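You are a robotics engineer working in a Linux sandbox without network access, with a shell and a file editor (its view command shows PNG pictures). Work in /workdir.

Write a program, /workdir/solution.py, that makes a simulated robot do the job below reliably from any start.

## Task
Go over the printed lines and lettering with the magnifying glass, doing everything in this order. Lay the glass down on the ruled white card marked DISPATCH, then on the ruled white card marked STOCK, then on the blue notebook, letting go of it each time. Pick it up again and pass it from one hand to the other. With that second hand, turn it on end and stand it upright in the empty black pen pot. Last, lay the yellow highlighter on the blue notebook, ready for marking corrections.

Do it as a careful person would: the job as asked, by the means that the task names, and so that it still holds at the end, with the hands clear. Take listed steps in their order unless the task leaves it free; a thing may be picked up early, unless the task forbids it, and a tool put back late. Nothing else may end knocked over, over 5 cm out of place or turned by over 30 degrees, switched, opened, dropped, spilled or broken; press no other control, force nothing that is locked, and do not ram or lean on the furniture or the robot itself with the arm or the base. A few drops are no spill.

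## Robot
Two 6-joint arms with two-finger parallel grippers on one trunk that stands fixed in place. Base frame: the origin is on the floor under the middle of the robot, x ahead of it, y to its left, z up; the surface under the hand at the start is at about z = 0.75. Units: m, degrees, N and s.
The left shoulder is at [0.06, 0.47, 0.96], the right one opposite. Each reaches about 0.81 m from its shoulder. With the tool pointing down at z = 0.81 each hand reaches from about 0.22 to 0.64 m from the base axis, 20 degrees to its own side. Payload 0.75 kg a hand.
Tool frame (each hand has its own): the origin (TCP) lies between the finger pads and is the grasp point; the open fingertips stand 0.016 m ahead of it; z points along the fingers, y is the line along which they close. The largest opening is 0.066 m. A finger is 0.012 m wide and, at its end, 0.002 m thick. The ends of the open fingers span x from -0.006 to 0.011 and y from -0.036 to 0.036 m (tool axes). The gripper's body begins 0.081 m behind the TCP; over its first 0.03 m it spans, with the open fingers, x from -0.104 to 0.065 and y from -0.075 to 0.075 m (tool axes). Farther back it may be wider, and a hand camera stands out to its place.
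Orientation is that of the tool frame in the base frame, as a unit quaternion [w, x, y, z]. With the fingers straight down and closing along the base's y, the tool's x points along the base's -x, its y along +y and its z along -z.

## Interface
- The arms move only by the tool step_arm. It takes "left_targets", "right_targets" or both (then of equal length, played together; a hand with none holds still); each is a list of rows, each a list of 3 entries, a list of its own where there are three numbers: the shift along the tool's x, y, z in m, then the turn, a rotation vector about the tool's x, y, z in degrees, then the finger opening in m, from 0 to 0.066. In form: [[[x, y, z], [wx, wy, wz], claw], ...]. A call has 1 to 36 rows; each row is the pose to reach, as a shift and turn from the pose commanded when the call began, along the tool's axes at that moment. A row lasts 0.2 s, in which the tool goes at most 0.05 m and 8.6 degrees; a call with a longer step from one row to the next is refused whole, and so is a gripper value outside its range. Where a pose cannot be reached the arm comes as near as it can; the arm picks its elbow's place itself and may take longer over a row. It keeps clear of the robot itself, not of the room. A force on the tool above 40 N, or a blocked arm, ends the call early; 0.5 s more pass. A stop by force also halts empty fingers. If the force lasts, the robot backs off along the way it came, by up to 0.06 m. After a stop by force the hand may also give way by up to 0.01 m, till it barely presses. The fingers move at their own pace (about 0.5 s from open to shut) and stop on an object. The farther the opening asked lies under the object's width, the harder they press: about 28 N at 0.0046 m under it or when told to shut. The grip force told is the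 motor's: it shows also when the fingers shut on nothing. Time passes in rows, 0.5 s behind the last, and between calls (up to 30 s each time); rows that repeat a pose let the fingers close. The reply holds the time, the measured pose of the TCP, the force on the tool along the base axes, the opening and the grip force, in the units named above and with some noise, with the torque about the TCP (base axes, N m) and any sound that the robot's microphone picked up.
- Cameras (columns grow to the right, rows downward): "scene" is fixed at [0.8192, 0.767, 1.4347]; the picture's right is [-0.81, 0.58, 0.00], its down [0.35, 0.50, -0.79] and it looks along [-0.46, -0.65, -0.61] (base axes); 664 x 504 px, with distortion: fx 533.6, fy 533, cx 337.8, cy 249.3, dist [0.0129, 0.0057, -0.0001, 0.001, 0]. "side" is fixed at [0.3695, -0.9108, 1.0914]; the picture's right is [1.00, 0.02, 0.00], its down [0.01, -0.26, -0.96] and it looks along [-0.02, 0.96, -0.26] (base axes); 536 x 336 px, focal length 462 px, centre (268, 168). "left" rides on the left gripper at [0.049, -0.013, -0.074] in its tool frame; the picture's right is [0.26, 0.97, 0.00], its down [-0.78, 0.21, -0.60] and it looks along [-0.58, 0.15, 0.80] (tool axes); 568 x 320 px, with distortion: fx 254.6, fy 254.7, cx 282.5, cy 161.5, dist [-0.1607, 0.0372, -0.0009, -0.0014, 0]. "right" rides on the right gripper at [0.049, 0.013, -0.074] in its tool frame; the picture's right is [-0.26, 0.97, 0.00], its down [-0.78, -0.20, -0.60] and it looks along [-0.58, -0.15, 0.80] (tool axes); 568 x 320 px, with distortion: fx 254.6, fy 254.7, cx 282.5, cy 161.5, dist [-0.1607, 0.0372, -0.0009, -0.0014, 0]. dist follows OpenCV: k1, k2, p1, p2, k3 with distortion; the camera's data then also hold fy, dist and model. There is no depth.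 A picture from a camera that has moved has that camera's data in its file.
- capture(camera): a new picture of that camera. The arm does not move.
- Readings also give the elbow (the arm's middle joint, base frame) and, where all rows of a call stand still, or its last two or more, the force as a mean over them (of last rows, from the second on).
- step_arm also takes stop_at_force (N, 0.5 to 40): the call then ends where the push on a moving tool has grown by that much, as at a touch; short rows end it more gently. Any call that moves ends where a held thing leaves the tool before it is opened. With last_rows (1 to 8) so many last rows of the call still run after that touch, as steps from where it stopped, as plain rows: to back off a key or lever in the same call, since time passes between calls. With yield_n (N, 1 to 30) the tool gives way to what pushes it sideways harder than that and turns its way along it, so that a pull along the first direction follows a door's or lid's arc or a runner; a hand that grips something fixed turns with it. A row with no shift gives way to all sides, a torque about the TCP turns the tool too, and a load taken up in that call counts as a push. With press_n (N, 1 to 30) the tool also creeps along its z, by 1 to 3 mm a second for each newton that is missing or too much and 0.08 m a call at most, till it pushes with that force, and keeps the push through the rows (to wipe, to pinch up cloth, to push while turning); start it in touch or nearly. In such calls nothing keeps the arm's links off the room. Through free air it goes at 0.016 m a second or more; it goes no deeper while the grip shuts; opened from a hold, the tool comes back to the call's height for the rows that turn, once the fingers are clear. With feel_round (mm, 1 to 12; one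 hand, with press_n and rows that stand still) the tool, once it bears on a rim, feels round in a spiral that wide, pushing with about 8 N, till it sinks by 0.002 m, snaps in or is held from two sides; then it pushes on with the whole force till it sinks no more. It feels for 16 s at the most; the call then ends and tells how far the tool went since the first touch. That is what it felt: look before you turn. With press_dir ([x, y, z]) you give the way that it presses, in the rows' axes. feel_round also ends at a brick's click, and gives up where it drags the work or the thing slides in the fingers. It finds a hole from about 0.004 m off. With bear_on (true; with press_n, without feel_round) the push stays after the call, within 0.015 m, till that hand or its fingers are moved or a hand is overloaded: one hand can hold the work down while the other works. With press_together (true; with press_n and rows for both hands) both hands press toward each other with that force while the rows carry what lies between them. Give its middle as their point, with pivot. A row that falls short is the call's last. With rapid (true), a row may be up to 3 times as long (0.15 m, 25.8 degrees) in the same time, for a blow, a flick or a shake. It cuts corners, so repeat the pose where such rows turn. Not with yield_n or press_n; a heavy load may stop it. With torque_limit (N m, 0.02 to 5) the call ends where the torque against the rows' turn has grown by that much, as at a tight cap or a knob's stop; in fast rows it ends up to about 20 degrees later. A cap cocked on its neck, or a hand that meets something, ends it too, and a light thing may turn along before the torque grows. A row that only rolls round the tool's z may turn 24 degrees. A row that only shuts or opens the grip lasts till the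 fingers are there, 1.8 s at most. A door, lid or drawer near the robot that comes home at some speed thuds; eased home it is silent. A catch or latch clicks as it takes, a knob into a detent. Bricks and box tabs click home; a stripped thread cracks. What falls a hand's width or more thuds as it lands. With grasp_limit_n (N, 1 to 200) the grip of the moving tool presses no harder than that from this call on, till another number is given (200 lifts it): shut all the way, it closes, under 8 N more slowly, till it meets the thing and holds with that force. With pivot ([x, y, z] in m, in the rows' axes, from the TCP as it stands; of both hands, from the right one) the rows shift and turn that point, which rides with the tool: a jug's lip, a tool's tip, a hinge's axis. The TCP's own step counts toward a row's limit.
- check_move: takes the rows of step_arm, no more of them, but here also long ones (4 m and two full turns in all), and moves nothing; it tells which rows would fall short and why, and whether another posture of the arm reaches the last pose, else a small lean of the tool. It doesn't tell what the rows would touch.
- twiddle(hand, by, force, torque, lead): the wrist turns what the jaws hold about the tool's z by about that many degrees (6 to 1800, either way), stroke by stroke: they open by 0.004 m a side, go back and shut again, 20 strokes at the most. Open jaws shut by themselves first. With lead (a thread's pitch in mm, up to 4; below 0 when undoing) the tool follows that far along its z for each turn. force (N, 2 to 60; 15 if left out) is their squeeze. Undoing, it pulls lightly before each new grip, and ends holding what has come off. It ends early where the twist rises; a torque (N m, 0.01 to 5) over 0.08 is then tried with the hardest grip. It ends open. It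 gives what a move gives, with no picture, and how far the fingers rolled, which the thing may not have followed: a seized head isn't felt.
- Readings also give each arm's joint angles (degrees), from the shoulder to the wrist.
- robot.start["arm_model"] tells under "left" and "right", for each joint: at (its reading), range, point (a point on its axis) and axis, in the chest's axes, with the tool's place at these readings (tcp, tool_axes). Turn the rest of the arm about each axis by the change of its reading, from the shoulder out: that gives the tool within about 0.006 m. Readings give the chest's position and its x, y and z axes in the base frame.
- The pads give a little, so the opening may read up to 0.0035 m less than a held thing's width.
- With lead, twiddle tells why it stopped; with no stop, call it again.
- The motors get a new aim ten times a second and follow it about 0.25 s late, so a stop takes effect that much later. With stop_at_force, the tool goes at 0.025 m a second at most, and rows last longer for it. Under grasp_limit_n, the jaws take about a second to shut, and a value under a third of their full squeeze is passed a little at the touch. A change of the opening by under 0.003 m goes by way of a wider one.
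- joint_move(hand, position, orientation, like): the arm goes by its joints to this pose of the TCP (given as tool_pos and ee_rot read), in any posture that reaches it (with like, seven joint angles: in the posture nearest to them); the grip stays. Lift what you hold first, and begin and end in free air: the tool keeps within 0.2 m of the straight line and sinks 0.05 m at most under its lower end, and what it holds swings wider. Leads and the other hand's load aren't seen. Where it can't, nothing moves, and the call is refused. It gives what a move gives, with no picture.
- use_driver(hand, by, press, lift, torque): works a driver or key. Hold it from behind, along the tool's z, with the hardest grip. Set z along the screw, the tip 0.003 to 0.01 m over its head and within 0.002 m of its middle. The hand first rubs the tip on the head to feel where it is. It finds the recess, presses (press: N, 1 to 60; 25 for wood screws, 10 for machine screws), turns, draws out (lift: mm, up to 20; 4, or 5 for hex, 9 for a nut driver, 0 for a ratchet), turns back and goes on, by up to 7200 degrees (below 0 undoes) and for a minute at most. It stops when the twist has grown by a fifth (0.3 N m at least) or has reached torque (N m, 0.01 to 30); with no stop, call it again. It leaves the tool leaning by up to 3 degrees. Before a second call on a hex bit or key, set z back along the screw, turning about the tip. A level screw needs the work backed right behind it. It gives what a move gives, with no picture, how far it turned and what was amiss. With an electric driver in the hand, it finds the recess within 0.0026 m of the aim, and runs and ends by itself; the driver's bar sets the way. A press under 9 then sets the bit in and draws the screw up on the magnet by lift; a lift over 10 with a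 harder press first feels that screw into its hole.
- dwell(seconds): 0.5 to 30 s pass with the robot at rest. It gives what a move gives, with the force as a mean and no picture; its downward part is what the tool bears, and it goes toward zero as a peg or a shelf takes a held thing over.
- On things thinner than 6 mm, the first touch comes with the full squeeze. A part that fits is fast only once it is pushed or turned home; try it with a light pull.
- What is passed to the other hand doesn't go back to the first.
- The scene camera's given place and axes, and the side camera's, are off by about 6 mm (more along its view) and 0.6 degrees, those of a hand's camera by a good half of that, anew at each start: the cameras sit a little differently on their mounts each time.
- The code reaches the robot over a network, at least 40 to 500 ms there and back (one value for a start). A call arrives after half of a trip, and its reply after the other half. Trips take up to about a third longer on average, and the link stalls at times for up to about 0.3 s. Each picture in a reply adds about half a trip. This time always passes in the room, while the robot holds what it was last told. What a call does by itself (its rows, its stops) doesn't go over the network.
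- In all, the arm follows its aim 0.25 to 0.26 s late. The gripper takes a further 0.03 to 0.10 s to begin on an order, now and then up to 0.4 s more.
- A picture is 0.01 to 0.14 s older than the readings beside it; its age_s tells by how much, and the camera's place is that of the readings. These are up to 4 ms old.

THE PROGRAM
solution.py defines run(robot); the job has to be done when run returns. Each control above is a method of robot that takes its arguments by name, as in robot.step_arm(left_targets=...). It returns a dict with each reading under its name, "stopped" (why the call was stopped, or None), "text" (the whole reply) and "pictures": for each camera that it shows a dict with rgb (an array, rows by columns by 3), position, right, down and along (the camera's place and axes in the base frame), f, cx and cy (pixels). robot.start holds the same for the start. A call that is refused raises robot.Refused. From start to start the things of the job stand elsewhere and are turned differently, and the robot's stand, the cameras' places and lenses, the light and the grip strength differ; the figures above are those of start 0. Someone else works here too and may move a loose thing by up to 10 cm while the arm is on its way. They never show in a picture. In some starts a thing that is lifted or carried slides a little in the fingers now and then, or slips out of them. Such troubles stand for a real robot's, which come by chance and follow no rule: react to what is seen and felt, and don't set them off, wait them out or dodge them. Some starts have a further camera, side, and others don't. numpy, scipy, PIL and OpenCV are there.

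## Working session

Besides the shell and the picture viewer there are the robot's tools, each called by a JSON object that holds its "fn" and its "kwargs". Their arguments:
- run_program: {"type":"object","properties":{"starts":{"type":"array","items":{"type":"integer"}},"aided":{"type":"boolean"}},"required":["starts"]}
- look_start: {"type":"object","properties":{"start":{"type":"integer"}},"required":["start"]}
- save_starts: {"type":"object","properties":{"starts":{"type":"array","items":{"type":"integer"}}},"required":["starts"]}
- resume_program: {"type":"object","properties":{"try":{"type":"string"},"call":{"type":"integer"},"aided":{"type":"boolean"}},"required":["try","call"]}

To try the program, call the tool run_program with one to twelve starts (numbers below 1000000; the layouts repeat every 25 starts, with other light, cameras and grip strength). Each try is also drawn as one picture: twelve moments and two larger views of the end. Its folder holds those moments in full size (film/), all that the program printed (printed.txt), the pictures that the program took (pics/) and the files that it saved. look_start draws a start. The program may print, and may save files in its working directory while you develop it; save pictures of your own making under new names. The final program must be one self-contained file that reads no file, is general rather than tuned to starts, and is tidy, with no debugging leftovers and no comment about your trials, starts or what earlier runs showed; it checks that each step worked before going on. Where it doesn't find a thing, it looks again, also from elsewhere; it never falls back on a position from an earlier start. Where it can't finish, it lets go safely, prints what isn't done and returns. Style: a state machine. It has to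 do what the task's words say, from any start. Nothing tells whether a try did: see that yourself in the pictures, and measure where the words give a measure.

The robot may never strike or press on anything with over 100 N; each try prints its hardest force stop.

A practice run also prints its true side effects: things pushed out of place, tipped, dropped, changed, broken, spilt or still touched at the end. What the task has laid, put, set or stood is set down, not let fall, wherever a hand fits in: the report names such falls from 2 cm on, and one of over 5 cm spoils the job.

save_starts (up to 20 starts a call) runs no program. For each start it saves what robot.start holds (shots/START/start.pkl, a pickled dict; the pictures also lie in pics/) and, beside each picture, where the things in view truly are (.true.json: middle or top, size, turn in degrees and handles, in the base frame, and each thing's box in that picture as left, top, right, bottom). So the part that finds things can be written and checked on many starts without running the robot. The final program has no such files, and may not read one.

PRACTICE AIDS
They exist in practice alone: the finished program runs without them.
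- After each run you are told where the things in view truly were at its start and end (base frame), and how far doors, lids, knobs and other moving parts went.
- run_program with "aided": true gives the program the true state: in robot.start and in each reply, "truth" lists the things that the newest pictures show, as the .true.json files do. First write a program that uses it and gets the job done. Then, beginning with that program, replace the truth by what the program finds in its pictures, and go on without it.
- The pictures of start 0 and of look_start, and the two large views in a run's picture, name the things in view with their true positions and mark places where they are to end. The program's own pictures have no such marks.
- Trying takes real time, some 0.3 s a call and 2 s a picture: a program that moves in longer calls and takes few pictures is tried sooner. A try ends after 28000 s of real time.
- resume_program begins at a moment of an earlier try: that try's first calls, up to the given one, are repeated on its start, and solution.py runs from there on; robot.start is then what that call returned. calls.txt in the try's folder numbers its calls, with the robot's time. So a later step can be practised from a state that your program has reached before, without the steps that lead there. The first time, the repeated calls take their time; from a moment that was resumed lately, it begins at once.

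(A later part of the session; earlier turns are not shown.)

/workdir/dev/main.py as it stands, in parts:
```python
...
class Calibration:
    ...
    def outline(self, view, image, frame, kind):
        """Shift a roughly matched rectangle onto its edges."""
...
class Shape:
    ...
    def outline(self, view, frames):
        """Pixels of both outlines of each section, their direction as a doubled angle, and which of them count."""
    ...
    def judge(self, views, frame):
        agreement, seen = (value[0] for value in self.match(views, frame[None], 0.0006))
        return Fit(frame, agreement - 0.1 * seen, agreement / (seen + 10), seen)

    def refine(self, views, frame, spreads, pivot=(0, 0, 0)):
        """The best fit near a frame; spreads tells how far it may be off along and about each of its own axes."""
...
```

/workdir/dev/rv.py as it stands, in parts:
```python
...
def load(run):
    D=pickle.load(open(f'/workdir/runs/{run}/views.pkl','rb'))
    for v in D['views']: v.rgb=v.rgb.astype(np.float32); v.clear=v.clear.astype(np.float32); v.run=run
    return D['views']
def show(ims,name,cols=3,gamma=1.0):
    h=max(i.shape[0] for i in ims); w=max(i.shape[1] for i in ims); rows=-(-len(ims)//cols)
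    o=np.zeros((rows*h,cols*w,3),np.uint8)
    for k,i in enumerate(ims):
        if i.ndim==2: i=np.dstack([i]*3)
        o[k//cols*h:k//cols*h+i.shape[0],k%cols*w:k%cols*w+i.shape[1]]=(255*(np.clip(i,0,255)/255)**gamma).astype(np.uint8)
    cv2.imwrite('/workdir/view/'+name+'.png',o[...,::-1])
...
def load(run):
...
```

View /workdir/runs/016_start10/film.png

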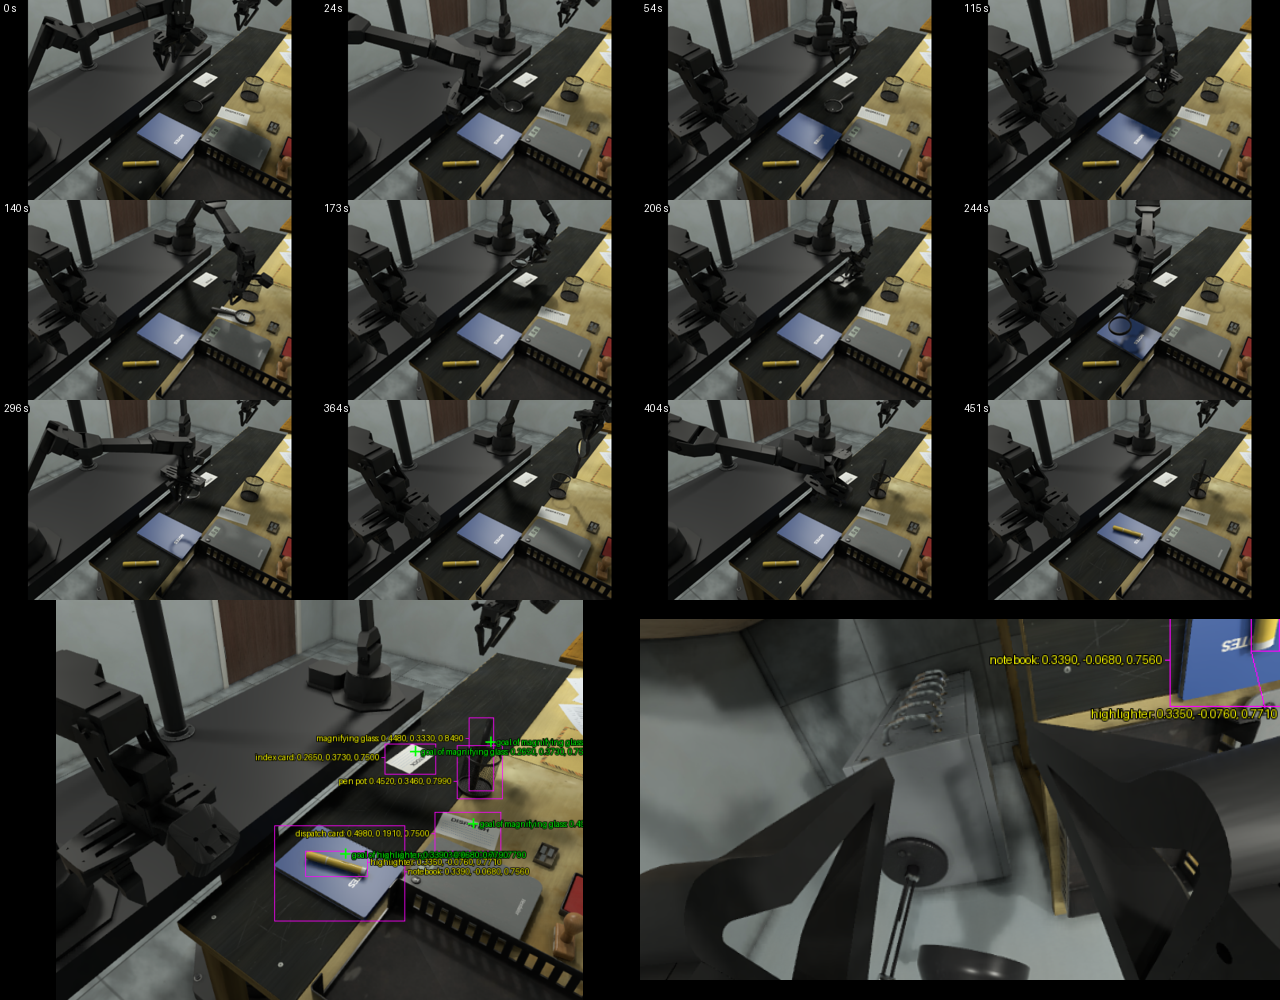

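```bash
cd /workdir/runs; awk '$1>=185 && $1<=200' 016_start10/trace.txt | cut -c1-220; sed -n '/^turn_on_end/,/^stand/p' 016_start10/log.txt | cut -c1-200; echo; sed -n '/^take/,/^stand/p' 016_start9/log.txt | cut -c1-200 | head -40; awk '$1>=200 && $1<=215' 016_start9/trace.txt | cut -c1-220; ls 016_start10/film
```

```text
186 left 3 cmd [417.6  58.3 960.8] lag [ 7.  -1.8 27.3] [-1.6 -2.8  0.1] q [ 30.9  36.  106.1 -64.5 -72.1 128.8] qc [-0.2 -2.4 -1.6 -0.3  0.3  0.9] w 0.0121
188 left 36 cmd [ 556.6  356.3 1051.6] lag [-0.2  1.  14.7] [-0.3 -1.4 -0.3] q [ 13.3  35.8  41.   -0.8 104.9 -29.9] qc [-0.1 -0.6 -1.8  0.   1.  -0.3] w 0.0121
189 left 2 cmd [ 506.6  356.3 1051.6] lag [-4.7  0.3 20.2] [-0.6 -2.3 -0.2] q [ 14.6  23.8  62.2  -0.8  96.6 -28.7] qc [ 0.  -2.6  0.3  0.   0.1  0. ] w 0.0121
190 left 2 cmd [ 501.8  356.7 1071.7] lag [-5.   1.3 21.7] [-0.8 -2.6 -0.2] q [ 14.8  21.5  62.4  -0.9  96.8 -28.6] qc [-0.1 -2.7 -0.1  0.2  0.1 -0.2] w 0.0121
191 right 15 cmd [338.  103.4 971.7] lag [ 1.4  4.4 11.6] [ 1.6 -0.6  0.4] q [65.7 38.2 57.  -6.2 54.4 13.3] qc [-0.1 -0.3 -1.1  0.2 -0.4 -0.2] w 0.0496
196 right 4 cmd [ 321.4   78.3 1023.5] lag [-1.1 -3.6 29.3] [ 2.3 -0.7  0.1] q [66.3 32.7 59.9 -6.5 57.8 13.5] qc [-0.1 -2.9  0.   0.4  0.3 -0.2] w 0.0496
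197 right 14 cmd [ 332.3 -420.  1038.1] lag [-3.  -3.4  8. ] [ 0.3 -0.7 -0.2] q [ 11.6 -14.7 111.4  -1.   83.   14. ] qc [-0.7 -1.3 -0.2  0.2  0.8 -0.5] w 0.0496
199 left 6 cmd [ 453.2  344.6 1050.5] lag [-2.9  0.6 15.3] [-0.7 -2.5 -0.6] q [ 18.   13.1  77.7  -0.7  92.1 -54.8] qc [ 0.1 -2.4  0.4 -0.1 -0.5 -0.4] w 0.0121
200 left 2 cmd [ 450.3  345.1 1065.9] lag [-3.4  1.  16.2] [-0.9 -2.7 -0.2] q [ 18.2  10.8  78.   -0.9  91.6 -55.6] qc [-0.  -2.5  0.4  0.  -0.6 -0.2] w 0.0121
turn_on_end done=3 call=183 t=334 cpu=88
   look 33 scene dn
   find pot [506.2 355.3 750.9] err [ 0.2 -3.7  0.9  0. ] 
aim done=3 call=191 t=354 cpu=90
   ! moved pen pot [0.506, 0.359, 0.799] -113.0 -> [0.452, 0.346, 0.799] -109.0
   look 34 right 
   look 35 scene 
   find pot [454.  348.4 750.3] err [2.  2.4 0.3 0. ] 
PRINT Setback: the pot has been moved
recover done=3 call=193 t=354 cpu=91
   claw left 0.0121 -> 0.0121
turn_on_end done=3 call=196 t=360 cpu=91
   look 36 scene dns
   find pot [452.7 343.3 749.7] err [ 0.7 -2.7 -0.3  0. ] 
aim done=3 call=201 t=372 cpu=93
   look 37 right 
   look 38 scene 
   find pot [452.2 342.1 753.3] err [ 0.2 -3.9  3.3  0. ] 
   held prior tip [ 2.9 -8.  23.2] ring [ 6.3 -5.4 23.3] tilt 91 | fit tip [-1.7  9.2  5.7] ring [ 5.3 -1.5  5.1] tilt 91 w 0.0121
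   look 39 right 
   look 40 scene 
   find pot [452.  343.1 752.4] err [ 0.  -2.9  2.4  0. ] 
   held prior tip [-1.7 11.3  6.3] ring [ 4.7 -2.9  5.6] tilt 91 | fit tip [-0.8 13.5  5.6] ring [ 5.3 -4.2  4.5] tilt 91 w 0.0121
stand done=3 call=207 t=375 cpu=96

take done=3 call=191 t=363 cpu=95
   look 36 left 
   look 37 right 
   held prior tip [-2.  -0.1 -0.2] ring [ 0.6 -0.1 -1. ] tilt 1 | fit tip [ 10.7  25.2 -11.7] ring [  4.8  25.  -14.1] tilt 1 w 0.0161
   claw left 0.0658 -> 0.0133
   claw right 0.0161 -> 0.0225
turn_on_end done=3 call=201 t=377 cpu=96
   look 38 scene dn
   find pot [492.4 381.1 750.7] err [ 2.4 -7.9  0.7  0. ] 
aim done=3 call=209 t=399 cpu=98
   ! moved pen pot [0.49, 0.389, 0.799] -118.0 -> [0.439, 0.377, 0.799] -101.0
   look 39 right 
   look 40 scene 
   find pot [438.8 372.2 752.1] err [-0.2 -4.8  2.1  0. ] 
PRINT Setback: the pot has been moved
recover done=3 call=211 t=399 cpu=99
   claw left 0.0123 -> 0.0123
turn_on_end done=3 call=214 t=405 cpu=99
   look 41 scene dns
   find pot [438.3 372.9 751.6] err [-0.7 -4.1  1.6  0. ] 
aim done=3 call=219 t=417 cpu=101
   look 42 right 
   look 43 scene 
   find pot [438.3 372.7 752. ] err [-0.7 -4.3  2.   0. ] 
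   held prior tip [  5.7 -14.2  21.9] ring [ 5.9 -4.8 22.2] tilt 91 | fit tip [ 2.7 46.1  6.6] ring [ 8.2 16.6  1.7] tilt 91 w 0.0123
PRINT Setback: the glass does not hang as it should
recover done=3 call=221 t=417 cpu=102
   claw left 0.0123 -> 0.0123
turn_on_end done=3 call=224 t=424 cpu=102
   look 44 scene dns
   find pot [438.3 372.7 751.9] err [-0.7 -4.3  1.9  0. ] 
aim done=3 call=231 t=437 cpu=104
   look 45 right 
   look 46 scene 
   find pot None err None ([0.439, 0.377, 0.799], 0)
PRINT Setback: the pot is not to be seen
recover done=3 call=233 t=437 cpu=106
   claw left 0.0123 -> 0.0123
survey done=3 call=236 t=444 cpu=106
   look 47 scene dns
201 right 4 cmd [ 362.1  -30.3 1002.1] lag [-0.2 -0.  17.8] [ 1.5 -1.2  0.2] q [ 54.2  35.5  51.9   3.4  89.5 -36.3] qc [ 0.  -1.5 -0.6 -0.   0.2 -0.2] w 0.0503
202 right 13 cmd [ 338.  -408.7 1039.5] lag [-0.9 -1.5  7.1] [ 0.2 -1.7 -0.2] q [ 10.1 -14.3 110.8   3.8  82.4   9. ] qc [-0.2 -1.5  0.1 -0.1 -0.4  0. ] w 0.0503
204 left 3 cmd [412.2  66.1 960.5] lag [ 5.3 -0.6 28.6] [-1.5 -2.7 -0. ] q [ 31.1  33.4 109.8 -62.9 -69.2 127.8] qc [-0.3 -2.8 -1.  -0.4  0.2  0.7] w 0.0123
206 left 36 cmd [ 544.   388.  1052.6] lag [-3.2  1.2 28.7] [-0.8 -3.1 -0. ] q [ 10.3  32.   50.3  -1.6 101.3 -30.7] qc [-0.2 -2.9 -0.8  0.2  0.3 -0.1] w 0.0123
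207 left 2 cmd [ 494.   388.  1052.6] lag [-4.6 -1.2 19. ] [-0.7 -2.6  0.1] q [ 11.1  19.6  68.4  -1.5  95.1 -29.7] qc [ 0.2 -2.8  0.5  0.2 -0.5  0.2] w 0.0123
208 left 2 cmd [ 489.5  386.9 1071.6] lag [-3.8 -1.2 21.2] [-0.7 -2.9  0. ] q [ 11.3  16.8  69.3  -1.2  94.5 -29.5] qc [ 0.2 -2.6 -0.2  0.1 -0.2  0.3] w 0.0123
209 right 15 cmd [340.5 108.9 975. ] lag [0.9 3.5 9.4] [ 1.5 -1.1  0.5] q [63.6 38.4 56.2  2.1 52.8  2.3] qc [ 0.1 -0.5 -0.2 -0.2 -1.1 -0.4] w 0.0503
214 right 5 cmd [ 325.6   82.6 1026.9] lag [-2.2 -2.6 28.8] [ 2.  -1.5  0.3] q [63.6 32.4 60.3  2.3 55.4  1.9] qc [ 0.2 -2.7 -0.1 -0.4  0.3  0. ] w 0.0503
215 right 14 cmd [ 338.  -408.7 1039.5] lag [-4.4 -1.2  6.1] [ 0.1 -1.1 -0.3] q [  9.9 -14.  110.3   3.8  82.1   8.7] qc [-0.  -1.8  0.6 -0.1 -0.1  0.3] w 0.0503
00_0s.png
01_24s.png
02_54s.png
03_115s.png
04_140s.png
05_173s.png
06_206s.png
07_244s.png
08_296s.png
09_364s.png
10_404s.png
11_451s.png
```

```bash
cd /workdir/runs; for r in "10 96 104" "9 106 115"; do set -- $r; awk -v a=$2 -v b=$3 '$1>=a && $1<=b' 016_start$1/texts.txt | sed -E 's/^([0-9]+).*left_tool_pos: (\[[^]]*\]).*left_contact_force: (\[[^]]*\]).*left_grip_width: ([0-9.]*).*/\1 \2 \3 \4/'; done; awk '$1>=108 && $1<=115' 016_start9/trace.txt | cut -c1-200; sed -n '/^stand/,/^recover/p' 016_start7/log.txt | grep lower | cut -c1-200; cd ../dev; cat > t13.py <<'E'
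from rv import *
ims=[]
def full(v,fs):
    im=(255*(v.rgb/255)**0.6).astype(np.uint8).copy()
    for f,c in fs:
        px,_,k=SHAPES['glass'].outline(v,f[None])
        for p in px[0][k[0]]: cv2.circle(im,tuple(np.rint(p).astype(int).tolist()),1,c,-1)
    return im
for run,idx in (('016_start9',(36,37)),('016_start10',(31,32)),('016_start12',None)):
    V=load(run); idx=idx or [i for i,v in enumerate(V) if v.state=='take'][:2]
    for i in idx:
        v=V[i]; l,t,_,_=v.loads['right']; ims.append(full(v,[(t@l[1],(0,255,0))]))
show(ims,'a',2)
E
python t13.py
```

```text
96 [0.2767, 0.381, 0.8203] [-4.3, 2.4, 4.5] 0.05
97 [0.2808, 0.3818, 0.8055] [5.1, 1.4, 6.3] 0.05
98 [0.2759, 0.3807, 0.7898] [5.0, 0.6, 6.1] 0.05
99 [0.2717, 0.3811, 0.7726] [-3.8, 0.8, 5.6] 0.05
100 [0.2737, 0.3815, 0.7684] [-11.4, 3.1, 18.7] 0.0496
101 [0.2742, 0.3813, 0.7683] [-17.2, 5.2, 21.6] 0.0486
102 [0.2744, 0.3811, 0.7683] [-13.1, 4.8, 25.0] 0.0486
103 [0.2749, 0.3811, 0.7681] [-15.1, 5.6, 30.3] 0.0492
104 [0.2779, 0.379, 0.7686] [0.6, -0.6, 0.3] 0.03
106 [0.3467, 0.3028, 0.8059] [-0.4, 0.0, 6.8] 0.0507
107 [0.3444, 0.3053, 0.7898] [-0.9, 0.8, 5.7] 0.0507
108 [0.3439, 0.3052, 0.7745] [2.4, -2.6, 6.6] 0.0507
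109 [0.3437, 0.3053, 0.7693] [1.8, -2.2, 10.2] 0.0505
110 [0.3437, 0.3054, 0.7692] [1.3, -2.5, 13.4] 0.0505
111 [0.3438, 0.3052, 0.7692] [-4.4, 3.0, 15.1] 0.0507
112 [0.3439, 0.305, 0.7691] [2.8, -5.3, 17.8] 0.0505
113 [0.3439, 0.305, 0.7691] [0.3, -2.9, 19.5] 0.0508
114 [0.344, 0.3051, 0.769] [-2.1, -0.1, 21.2] 0.0508
115 [0.3436, 0.3046, 0.769] [1.6, -4.1, 2.3] 0.026
108 left 3 cmd [344.6 305.3 774.5] lag [ 0.7  0.1 -0. ] [-0.1 -0.2 -0.2] q [ 42.7  26.7 118.  -27.2  51.4 144.4] qc [-0.  -0.   0.1 -0.4 -0.4  0.1] w 0.0507
109 left 2 cmd [344.  305.4 768.2] lag [ 0.3  0.1 -1.1] [ 0.1 -0.2 -0.4] q [ 42.7  27.5 118.  -27.6  50.6 145. ] qc [ 0.1  0.2  0.1 -0.5 -0.4  0.2] w 0.0505
110 left 1 cmd [343.7 305.4 767.1] lag [ 0.  -0.  -2.1] [ 0.3 -0.2 -0.7] q [ 42.7  27.5 118.  -27.7  50.5 145.1] qc [ 0.2  0.4  0.1 -0.6 -0.3  0.2] w 0.0505
111 left 1 cmd [343.4 305.2 766.1] lag [-0.4  0.  -3.1] [ 0.2  0.1 -0.6] q [ 42.9  27.6 118.  -27.9  50.6 145.1] qc [ 0.1  0.5  0.1 -0.6 -0.5  0.3] w 0.0507
112 left 1 cmd [342.9 305.3 765.1] lag [-1.   0.3 -4. ] [-0.1  0.4 -0.1] q [ 43.   27.6 118.1 -28.3  50.5 145.3] qc [-0.   0.6  0.   0.  -0.5 -0.1] w 0.0505
113 left 1 cmd [342.4 305.5 764.2] lag [-1.5  0.5 -4.9] [-0.3  0.7  0.4] q [ 43.   27.6 118.2 -28.3  50.4 145.3] qc [-0.3  0.7 -0.2  0.6 -0.4 -0.3] w 0.0508
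114 left 1 cmd [341.9 305.8 763.3] lag [-2.1  0.7 -5.7] [-0.3  0.8  0.9] q [ 42.9  27.5 118.1 -28.   50.4 144.8] qc [-0.4  0.9 -0.1  0.9 -0.5 -0. ] w 0.0508
   lower left 77.9/-26 63.8/-25 48.6/-24 30.5/-26 17.3/-23 10.6/-18 10.7/-12 14.2/-21 err [-3.  -1.2 14.2] 0.5 q [  -3   29   66 -160  -77  114]
   lower left 78.0/-27 62.4/-26 46.9/-26 34.6/-22 19.8/-21 9.0/-17 9.9/-12 18.4/-13 err [-1.7 -1.5 18.4] 0.4 q [  -4   30   65 -160  -78  113]
   lower left 68.3/-27 53.6/-25 40.8/-22 24.4/-23 15.4/-16 7.1/-14 7.2/-6 18.0/-13 err [-1.2 -1.8 18. ] 0.4 q [  -2   31   62 -161  -79  115]
   lower left 79.3/-26 63.9/-26 51.1/-23 39.7/-18 31.0/-11 21.5/-4 6.0/-4 -0.0/-4 err [-0.9 -1.8 -0. ] 0.1 q [  -2   27   73 -162  -68  130]
   lower left 25.1/-4 9.1/-4 7.9/-1 7.6/6 7.9/-5 err [ 0.3 -0.7  7.9] 0.4 q [  -2   29   77 -161  -62  128]
   lower right 54.8/-0 39.5/1 23.3/0 7.0/0 0.2/0 err [0.  0.1 0.2] 0.2 q [ 31  22 123  -2  35 -18]
   lower right 49.6/-4 37.2/-1 21.5/-0 5.2/-1 -0.7/-1 err [-1.1 -1.2 -0.7] 0.3 q [47 33 99 -2 49 30]
```

View /workdir/view/a.png

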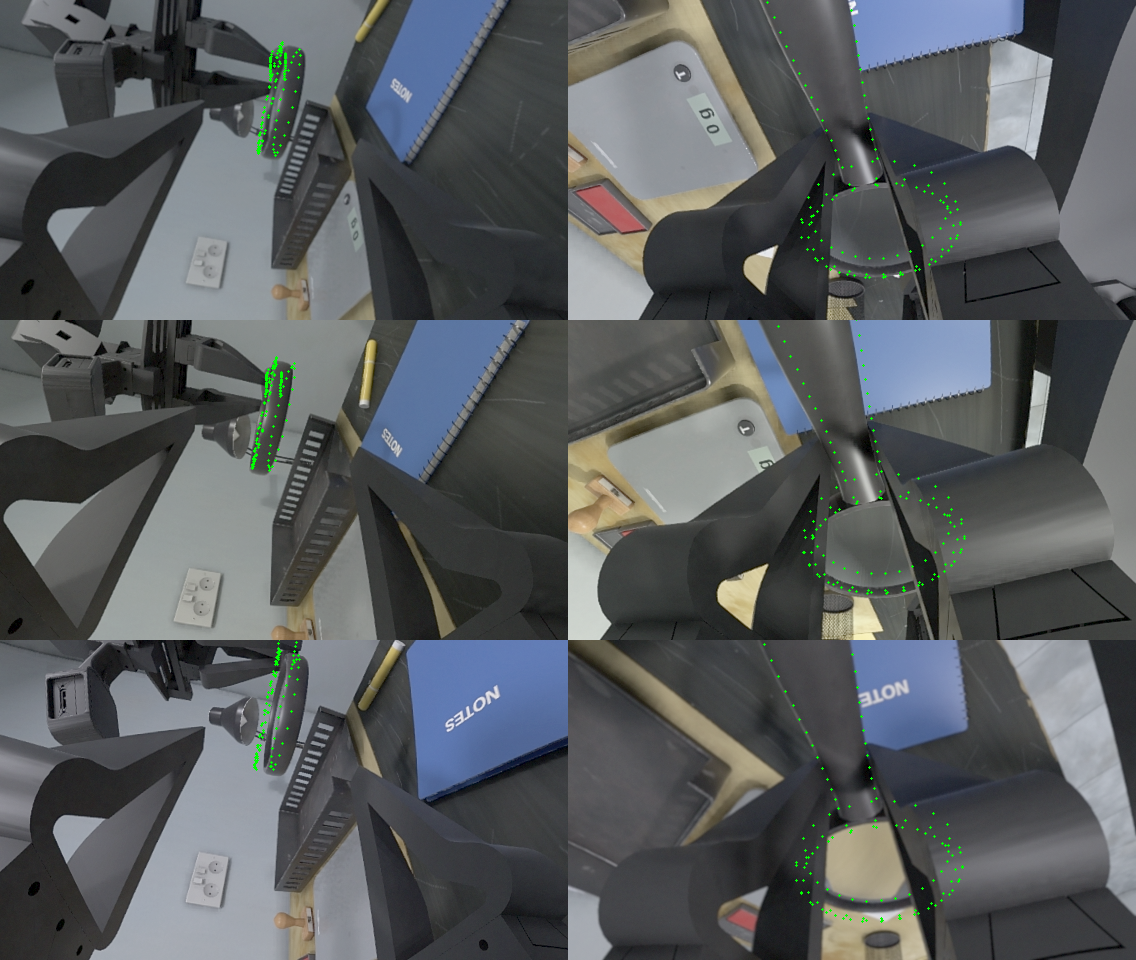

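```bash
cd /workdir/dev; cat > t15.py <<'E'
import re,glob,numpy as np,sys
F=[];S=[]
for d in sorted(glob.glob('/workdir/runs/01[56]_start*')):
    tx={}
    for l in open(d+'/texts.txt'):
        n=int(l.split()[0]); tx[n]=l
    prev=None
    for l in open(d+'/trace.txt'):
        w=l.split(); n=int(w[0]); side=w[1]; rows=int(w[2]); b=[np.array(x.split(),float) for x in re.findall(r'\[([^\]]*)\]',l)]
        f=np.array(eval(re.search(side+r'_contact_force: (\[[^\]]*\])',tx[n]).group(1)))
        cmd,lag=b[0],b[1]; z=cmd[2]-lag[2]
        if prev and prev[0]==n-1 and prev[1]==side and rows<=4:
            dc=prev[2]-cmd[2]; dz=prev[3]-z
            if 4<dc<25 and dz>0.8*dc and z>778: F.append((f[2],-lag[2],np.hypot(*f[:2]),b[3][2]))
            if 0.5<dc and dz<0.3*dc: S.append((f[2],-lag[2],z,prev[4]))
        prev=(n,side,cmd[2],z,f[2])
F=np.array(F); S=np.array(S); np.set_printoptions(suppress=True,precision=1,linewidth=200)
print(len(F)); print(np.percentile(F,[0,1,10,50,90,99,100],axis=0))
print(S[np.argsort(S[:,2])].tolist().__len__()); print(' '.join(f'{z:.0f}:{p:.0f}>{f:.0f}/{u:.0f}' for f,u,z,p in S[np.argsort(S[:,2])]))
E
python t15.py
```

```text
442
[[-13.4 -32.1   0.1  44. ]
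 [ -3.8 -30.5   0.4  47.6]
 [  3.5 -11.8   1.4  58.4]
 [  5.   -2.4   4.   85.2]
 [  6.3   0.1  17.2 120.7]
 [  7.7   8.5  29.  136.2]
 [  9.2  11.6  32.4 137.5]]
109
763:10>8/2 763:8>9/3 763:10>10/0 763:10>10/1 763:7>10/-1 763:9>9/4 767:8>7/-1 767:9>8/2 767:7>9/0 767:9>8/-2 768:10>12/-1 768:16>20/5 768:12>16/3 768:25>30/4 768:19>22/2 768:22>25/3 768:10>12/2 768:10>11/1 768:11>12/2 768:8>10/-0 768:8>8/-1 768:8>10/0 768:10>10/1 768:7>8/-2 769:12>10/3 769:7>11/8 769:20>23/16 769:18>20/15 769:20>21/6 769:18>20/5 769:6>13/12 769:15>18/4 769:14>18/14 769:13>15/3 769:13>14/13 769:10>13/2 769:14>18/3 770:12>14/2 770:10>13/1 770:13>14/3 770:21>24/5 770:12>17/2 770:17>21/4 771:8>9/-2 771:4>10/-1 771:6>8/-5 772:17>17/4 772:14>17/3 772:10>14/1 778:15>18/7 778:15>19/4 778:10>17/5 778:11>15/2 778:8>16/1 778:14>22/6 778:4>15/5 778:11>17/6 778:4>8/-1 778:7>14/2 780:16>20/6 780:5>5/9 782:7>6/-0 786:6>8/-6 786:7>12/-2 786:12>8/-0 786:8>8/-4 786:6>7/-3 786:3>6/-5 788:12>19/6 788:6>6/-6 788:6>7/-4 788:7>8/-3 788:7>12/2 789:8>8/-7 806:-4>4/-5 814:-4>2/-7 822:-2>5/-0 840:-10>-8/-30 911:13>16/8 918:10>13/8 921:9>12/6 925:5>11/3 926:12>18/7 927:8>11/5 928:5>8/-3 929:12>17/6 929:12>16/6 929:10>10/6 930:5>12/-2 930:13>22/7 931:14>19/8 931:6>14/0 931:8>10/2 933:-10>5/-4 935:8>11/-1 935:11>8/4 951:9>16/5 951:5>9/1 952:16>17/8 958:3>2/-27 958:2>-7/-25 972:4>6/-6 972:4>-8/-12 976:5>0/-12 986:2>-2/-6 988:2>4/-11 1058:6>5/-32 1074:-7>4/-2 1074:-7>5/-1
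```

```bash
cd /workdir/dev; cat > t13.py <<'E'
from rv import *
ims=[]
def full(v,fs):
    im=(255*(v.rgb/255)**0.6).astype(np.uint8).copy()
    for n,f,c in fs:
        px,_,k=SHAPES[n].outline(v,f[None])
        for p in px[0][k[0]]: cv2.circle(im,tuple(np.rint(p).astype(int).tolist()),0,c,-1)
    return im
V=load('016_start9')
for i in (42,43,45,46):
    v=V[i]; l,t,_,_=v.loads['left']; ims.append(full(v,[('glass',t@l[1],(0,255,0)),('pot',v.known['pot'],(255,0,0))]))
    print(i,SHAPES['pot'].refine([v],v.known['pot'],SPREADS['pot'])[1:],[p.judge([v],v.known['pot'])[1:] for p in PARTS['pot']])
show(ims,'a',2)
E
python t13.py; sed -n '/look 47/,$p' ../runs/016_start9/log.txt | grep -v "look" | cut -c1-150 | head -40
```

```text
42 (np.float64(28.743453216552734), np.float64(0.3010395160619763), np.float64(128.0)) [(np.float64(14.172010040283203), np.float64(0.27800013567950277), np.float64(64.0)), (np.float64(12.18133316040039), np.float64(0.25109909676216746), np.float64(64.0))]
43 (np.float64(36.28871841430664), np.float64(0.35571535082830896), np.float64(128.0)) [(np.float64(21.72601661682129), np.float64(0.38008130563272013), np.float64(64.0)), (np.float64(14.28007469177246), np.float64(0.27946046880773595), np.float64(64.0))]
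45 (np.float64(20.083636474609374), np.float64(0.23828722083050272), np.float64(128.0)) [(np.float64(3.585307693481445), np.float64(0.13493659045245196), np.float64(64.0)), (np.float64(7.872363662719726), np.float64(0.19286977922594226), np.float64(64.0))]
46 (np.float64(39.44591064453125), np.float64(0.378593555395154), np.float64(128.0)) [(np.float64(24.813630676269533), np.float64(0.42180581994958827), np.float64(64.0)), (np.float64(14.239690399169922), np.float64(0.27891473512391785), np.float64(64.0))]
   find pot [440.9 367.7 750.2] err [ 1.9 -9.3  0.2  0. ] 
   find marker [ 286.1 -312.9  760.3] err [-8.9 -2.9  2.3 -1.2] 
   cal dispatch [-3.8 -8.3  0.6 -0.7] stock [-1.3 -5.6  0.6 -0.3] notebook [-5.3 -7.9  6.8 -1.3] tab 0.7503 [ 0.3 -0.3  0.2  1.3 -0.3 -3.9] [ 0.6  0.1
turn_on_end done=3 call=251 t=473 cpu=121
   find pot [440.4 368.7 749.9] err [ 1.4 -8.3 -0.1  0. ] 
aim done=3 call=257 t=495 cpu=123
   find pot [438.4 372.5 751.9] err [-0.6 -4.5  1.9  0. ] 
   held prior tip [-23.4  37.2  -3.6] ring [-2.7 17.8 -1.3] tilt 89 | fit tip [ 3.5 -2.7 -0. ] ring [ 4.4  0.1 -0.3] tilt 89 w 0.0123
PRINT Setback: the glass does not hang as it should
recover done=3 call=259 t=495 cpu=125
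   claw left 0.0123 -> 0.0123
turn_on_end done=3 call=262 t=502 cpu=125
   find pot [438.1 373.2 751.3] err [-0.9 -3.8  1.3  0. ] 
aim done=3 call=267 t=513 cpu=127
   find pot [437.5 375.5 749. ] err [-1.5 -1.5 -1.   0. ] 
   held prior tip [ 1.4 -2.2 -2.2] ring [ 5.1  0.5 -2.1] tilt 91 | fit tip [ 2.   4.8 -0.7] ring [ 5.1  4.3 -0.7] tilt 91 w 0.0123
stand done=3 call=269 t=513 cpu=130
   lower left 78.9/-2 62.0/-3 46.1/-3 31.9/-1 16.2/-1 5.0/-1 -0.7/-1 err [-0.7  0.2 -0.7] 0.1 q [ 14   6  97   1  74 -28]
   find pot None err None ([0.439, 0.377, 0.799], 0)
PRINT Setback: the pot is not to be seen
recover done=3 call=278 t=525 cpu=131
   claw left 0.0123 -> 0.0123
survey done=3 call=283 t=534 cpu=131
   find pot [437.9 372.8 751.7] err [-1.1 -4.2  1.7  0. ] 
   find marker [ 286.8 -313.2  759.8] err [-8.2 -3.2  1.8 -1. ] 
   cal dispatch [-3.7 -8.1  0.6 -0.7] stock [-1.3 -5.6  0.6 -0.3] notebook [-5.1 -7.9  6.8 -1.2] tab 0.7503 [ 0.3 -0.3  0.2  1.3 -0.2 -3.9] [ 0.6  0.1
turn_on_end done=3 call=297 t=562 cpu=149
   find pot [440.4 368.7 750.1] err [ 1.4 -8.3  0.1  0. ] 
aim done=3 call=303 t=587 cpu=152
   find pot [438.5 373.8 750.9] err [-0.5 -3.2  0.9  0. ] 
   held prior tip [2.6 5.1 1.1] ring [4.  4.2 1.1] tilt 90 | fit tip [ 3.5  0.1 -1.8] ring [ 4.2 -0.4 -1.8] tilt 90 w 0.0123
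   find pot [438.5 374.4 750.3] err [-0.5 -2.6  0.3  0. ] 
   held prior tip [ 2.9 -0.2 -3.3] ring [ 5.3 -1.2 -3.4] tilt 89 | fit tip [ 3.3  1.6 -2.3] ring [ 5.6 -0.5 -2.3] tilt 89 w 0.0123
stand done=3 call=309 t=591 cpu=155
   lower left 77.2/-4 60.1/-5 47.0/-2 31.6/-1 14.1/-3 6.5/-1 0.5/-1 err [-0.  -0.1  0.5] 0.3 q [ 12   6  96   1  76 -14]
   find pot [438.5 374.3 750.5] err [-0.5 -2.7  0.5  0. ] 
   held prior tip [ 4.2  2.6 -1.5] ring [ 5.9  0.6 -1.5] tilt 90 | fit tip [ 1.3  2.1 -0.8] ring [ 5.   0.9 -0.9] tilt 90 w 0.0123
   lower left 30.1/-1 14.0/-1 9.3/4 9.1/8 9.1/-2 err [-1.5 -0.3  9.1] 0.4 q [ 12   8 101   2  69 -15]
   claw left 0.0124 -> 0.0182
check_stood done=3 call=327 t=616 cpu=157
```

View /workdir/view/a.png

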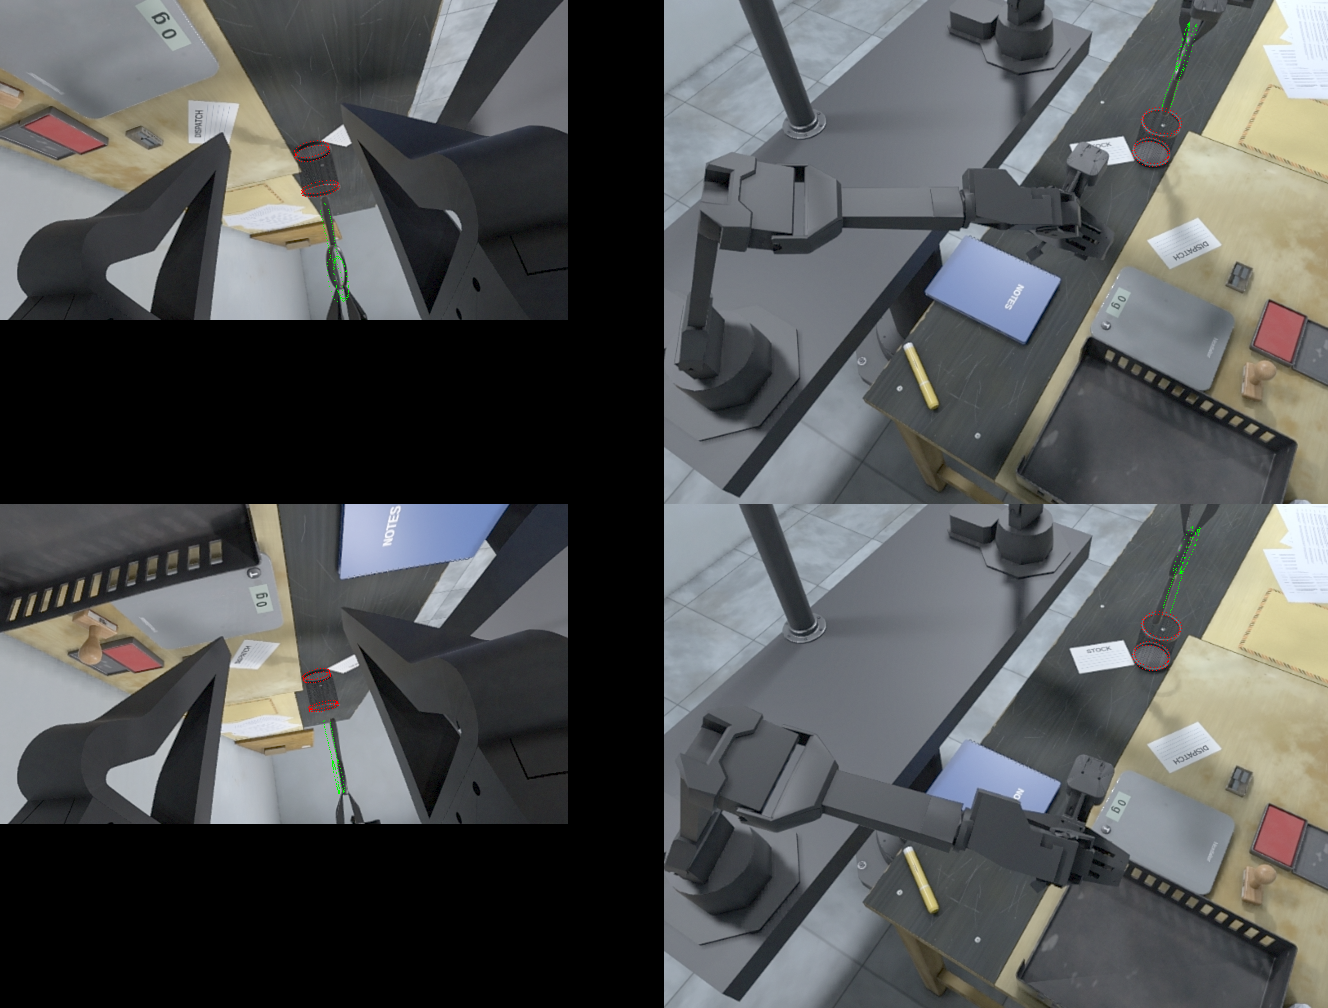

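```bash
cd /workdir/runs; sed -n '/^locate done=4/,$p' 016_start8/log.txt | cut -c1-170; grep -B7 "moved notebook" 016_start15/log.txt 015_start2/log.txt -h | cut -c1-170;  grep -B5 "moved dispatch" 016_start9/log.txt 016_start14/log.txt 015_start5/log.txt -h | cut -c1-170
```

```text
locate done=4 call=180 t=340 cpu=94
   look 37 right n
   find marker [ 431.3 -184.5  757.5] err [-4.7 -3.5 -0.5 -0.6] 
choose_grip done=4 call=182 t=345 cpu=96
   grip right [   0.    0. -100.] 1 ['notebook']
grasp done=4 call=182 t=345 cpu=96
   ! moved highlighter [0.436, -0.181, 0.758] -170.0 -> [0.418, -0.24, 0.758] -169.0
   look 38 right 
   find marker [ 421.4 -238.   757.9] err [ 3.4  2.  -0.1 -0.4] ([0.418, -0.24, 0.758], 59)
PRINT Setback: the marker is no longer seen where it was
recover done=4 call=185 t=350 cpu=97
locate done=4 call=188 t=356 cpu=97
   ! moved highlighter [0.418, -0.24, 0.758] -169.0 -> [0.421, -0.275, 0.758] -167.0
   look 39 right 
   find marker [ 423.2 -276.4  760.2] err [ 2.2 -1.4  2.2 -0.4] ([0.421, -0.275, 0.758], 162)
choose_grip done=4 call=190 t=358 cpu=99
   grip right [   0.    0. -100.] 1 ['notebook']
grasp done=4 call=190 t=358 cpu=99
   look 40 right 
   find marker [ 425.3 -276.5  756.6] err [ 4.3 -1.5 -1.4 -0.4] ([0.421, -0.275, 0.758], 162)
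   lower right 53.4/-4 40.3/-1 24.9/-1 7.7/-2 0.5/-1 err [0.6 0.3 0.5] 0.3 q [ 27  31 105   2  44  11]
   claw right 0.0501 -> 0.0147
carry done=4 call=201 t=377 cpu=101
   look 41 right 
   look 42 scene dns
   find pot [556.1 347.6 749.9] err [ 4.1 -4.4 -0.1  0. ] 
lay done=4 call=206 t=382 cpu=104
   lower right 50.5/-3 34.4/-4 19.0/-3 1.7/-6 1.6/-5 1.6/-3 1.3/-2 1.3/-0 1.3/-7 err [1.2 1.3 1.3] 0.5 q [55 51 62  2 67 52]
   claw right 0.0147 -> 0.0205
check_laid done=4 call=219 t=400 cpu=105
   look 43 right n
   find marker [366.4 -20.6 769.3] err [ 2.4 -2.6 -1.7 -0.3] ([0.364, -0.018, 0.771], 144)
finish done=5 call=221 t=403 cpu=106
   look 44 scene dns
   find marker [364.  -18.7 770.3] err [ 0.  -0.7 -0.7 -0.7] ([0.364, -0.018, 0.771], 144)
PRINT The job is done.
end call 223 t 407.7 cpu 108
   look 42 right 
   look 43 scene s
   find pot None err None ([0.614, 0.284, 0.799], 0)
lay done=4 call=204 t=397 cpu=101
   lower right 52.4/-2 36.6/-1 20.4/-2 5.1/-1 0.3/-1 err [-0.7 -2.7  0.3] 0.5 q [  46   41   85   23   73 -139]
   claw right 0.0148 -> 0.0206
check_laid done=4 call=213 t=413 cpu=101
   ! moved notebook [0.302, -0.118, 0.756] 87.0 -> [0.303, -0.104, 0.756] 87.0
--
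   look 42 right 
   look 43 scene dns
   find pot [611.3 142.7 753.8] err [ 0.3 -2.3  3.8  0. ] 
lay done=4 call=202 t=404 cpu=105
   lower right 50.6/-4 37.0/-1 21.5/-1 4.6/-2 -0.9/-2 err [-1.  -1.  -0.9] 0.5 q [  42   31  102    2   47 -137]
   claw right 0.0146 -> 0.0206
check_laid done=4 call=211 t=421 cpu=105
   ! moved notebook [0.369, -0.182, 0.756] 91.0 -> [0.369, -0.171, 0.756] 91.0
   find pot None err None ([0.49, 0.389, 0.799], 0)
lay done=0 call=56 t=140 cpu=66
   lower left 47.1/-6 27.0/-10 11.6/-9 5.1/-9 0.8/-8 0.1/-8 err [ 0.2 -0.5  0.1] 0.3 q [ 25  59  52   6  60 -34]
   claw left 0.0169 -> 0.0233
check_laid done=0 call=66 t=157 cpu=66
   ! moved dispatch card [0.608, 0.189, 0.75] -123.0 -> [0.595, 0.186, 0.75] -123.0
--
   look 21 left d
   find glass [600.4 185.2 757.7] err [-3.6 -6.8 -1.3 -0.4] 
   lower left 47.5/-7 32.8/-5 18.5/-4 4.4/-4 1.2/-3 1.3/-2 1.1/-1 1.2/0 1.1/2 1.0/-6 err [ 0.4 -0.4  1. ] 0.4 q [ 22  53  66  18  45 -45]
   claw left 0.0498 -> 0.0167
carry done=1 call=84 t=183 cpu=70
   ! moved dispatch card [0.595, 0.186, 0.75] -123.0 -> [0.588, 0.187, 0.75] -123.0
--
   find pot [484.8 401.2 750.1] err [ 3.8 -2.8  0.1  0. ] 
lay done=0 call=44 t=109 cpu=57
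   lower left 49.6/-4 35.1/-3 19.3/-3 4.4/-3 0.0/-3 err [-1.3  0.7  0. ] 0.4 q [35 43 82  3 57  5]
   claw left 0.0165 -> 0.0221
check_laid done=0 call=53 t=124 cpu=57
   ! moved dispatch card [0.467, 0.175, 0.75] -32.0 -> [0.462, 0.168, 0.75] -32.0
--
   find pot None err None ([0.452, 0.353, 0.799], 0)
lay done=0 call=48 t=139 cpu=57
   lower left 50.6/-3 33.8/-4 17.4/-5 5.4/-4 -0.2/-5 err [-0.6  0.4 -0.2] 0.2 q [ 34  51  67 -17  63  98]
   claw left 0.0166 -> 0.0229
check_laid done=0 call=57 t=157 cpu=57
   ! moved dispatch card [0.54, 0.229, 0.75] 5.0 -> [0.529, 0.237, 0.75] 6.0
```

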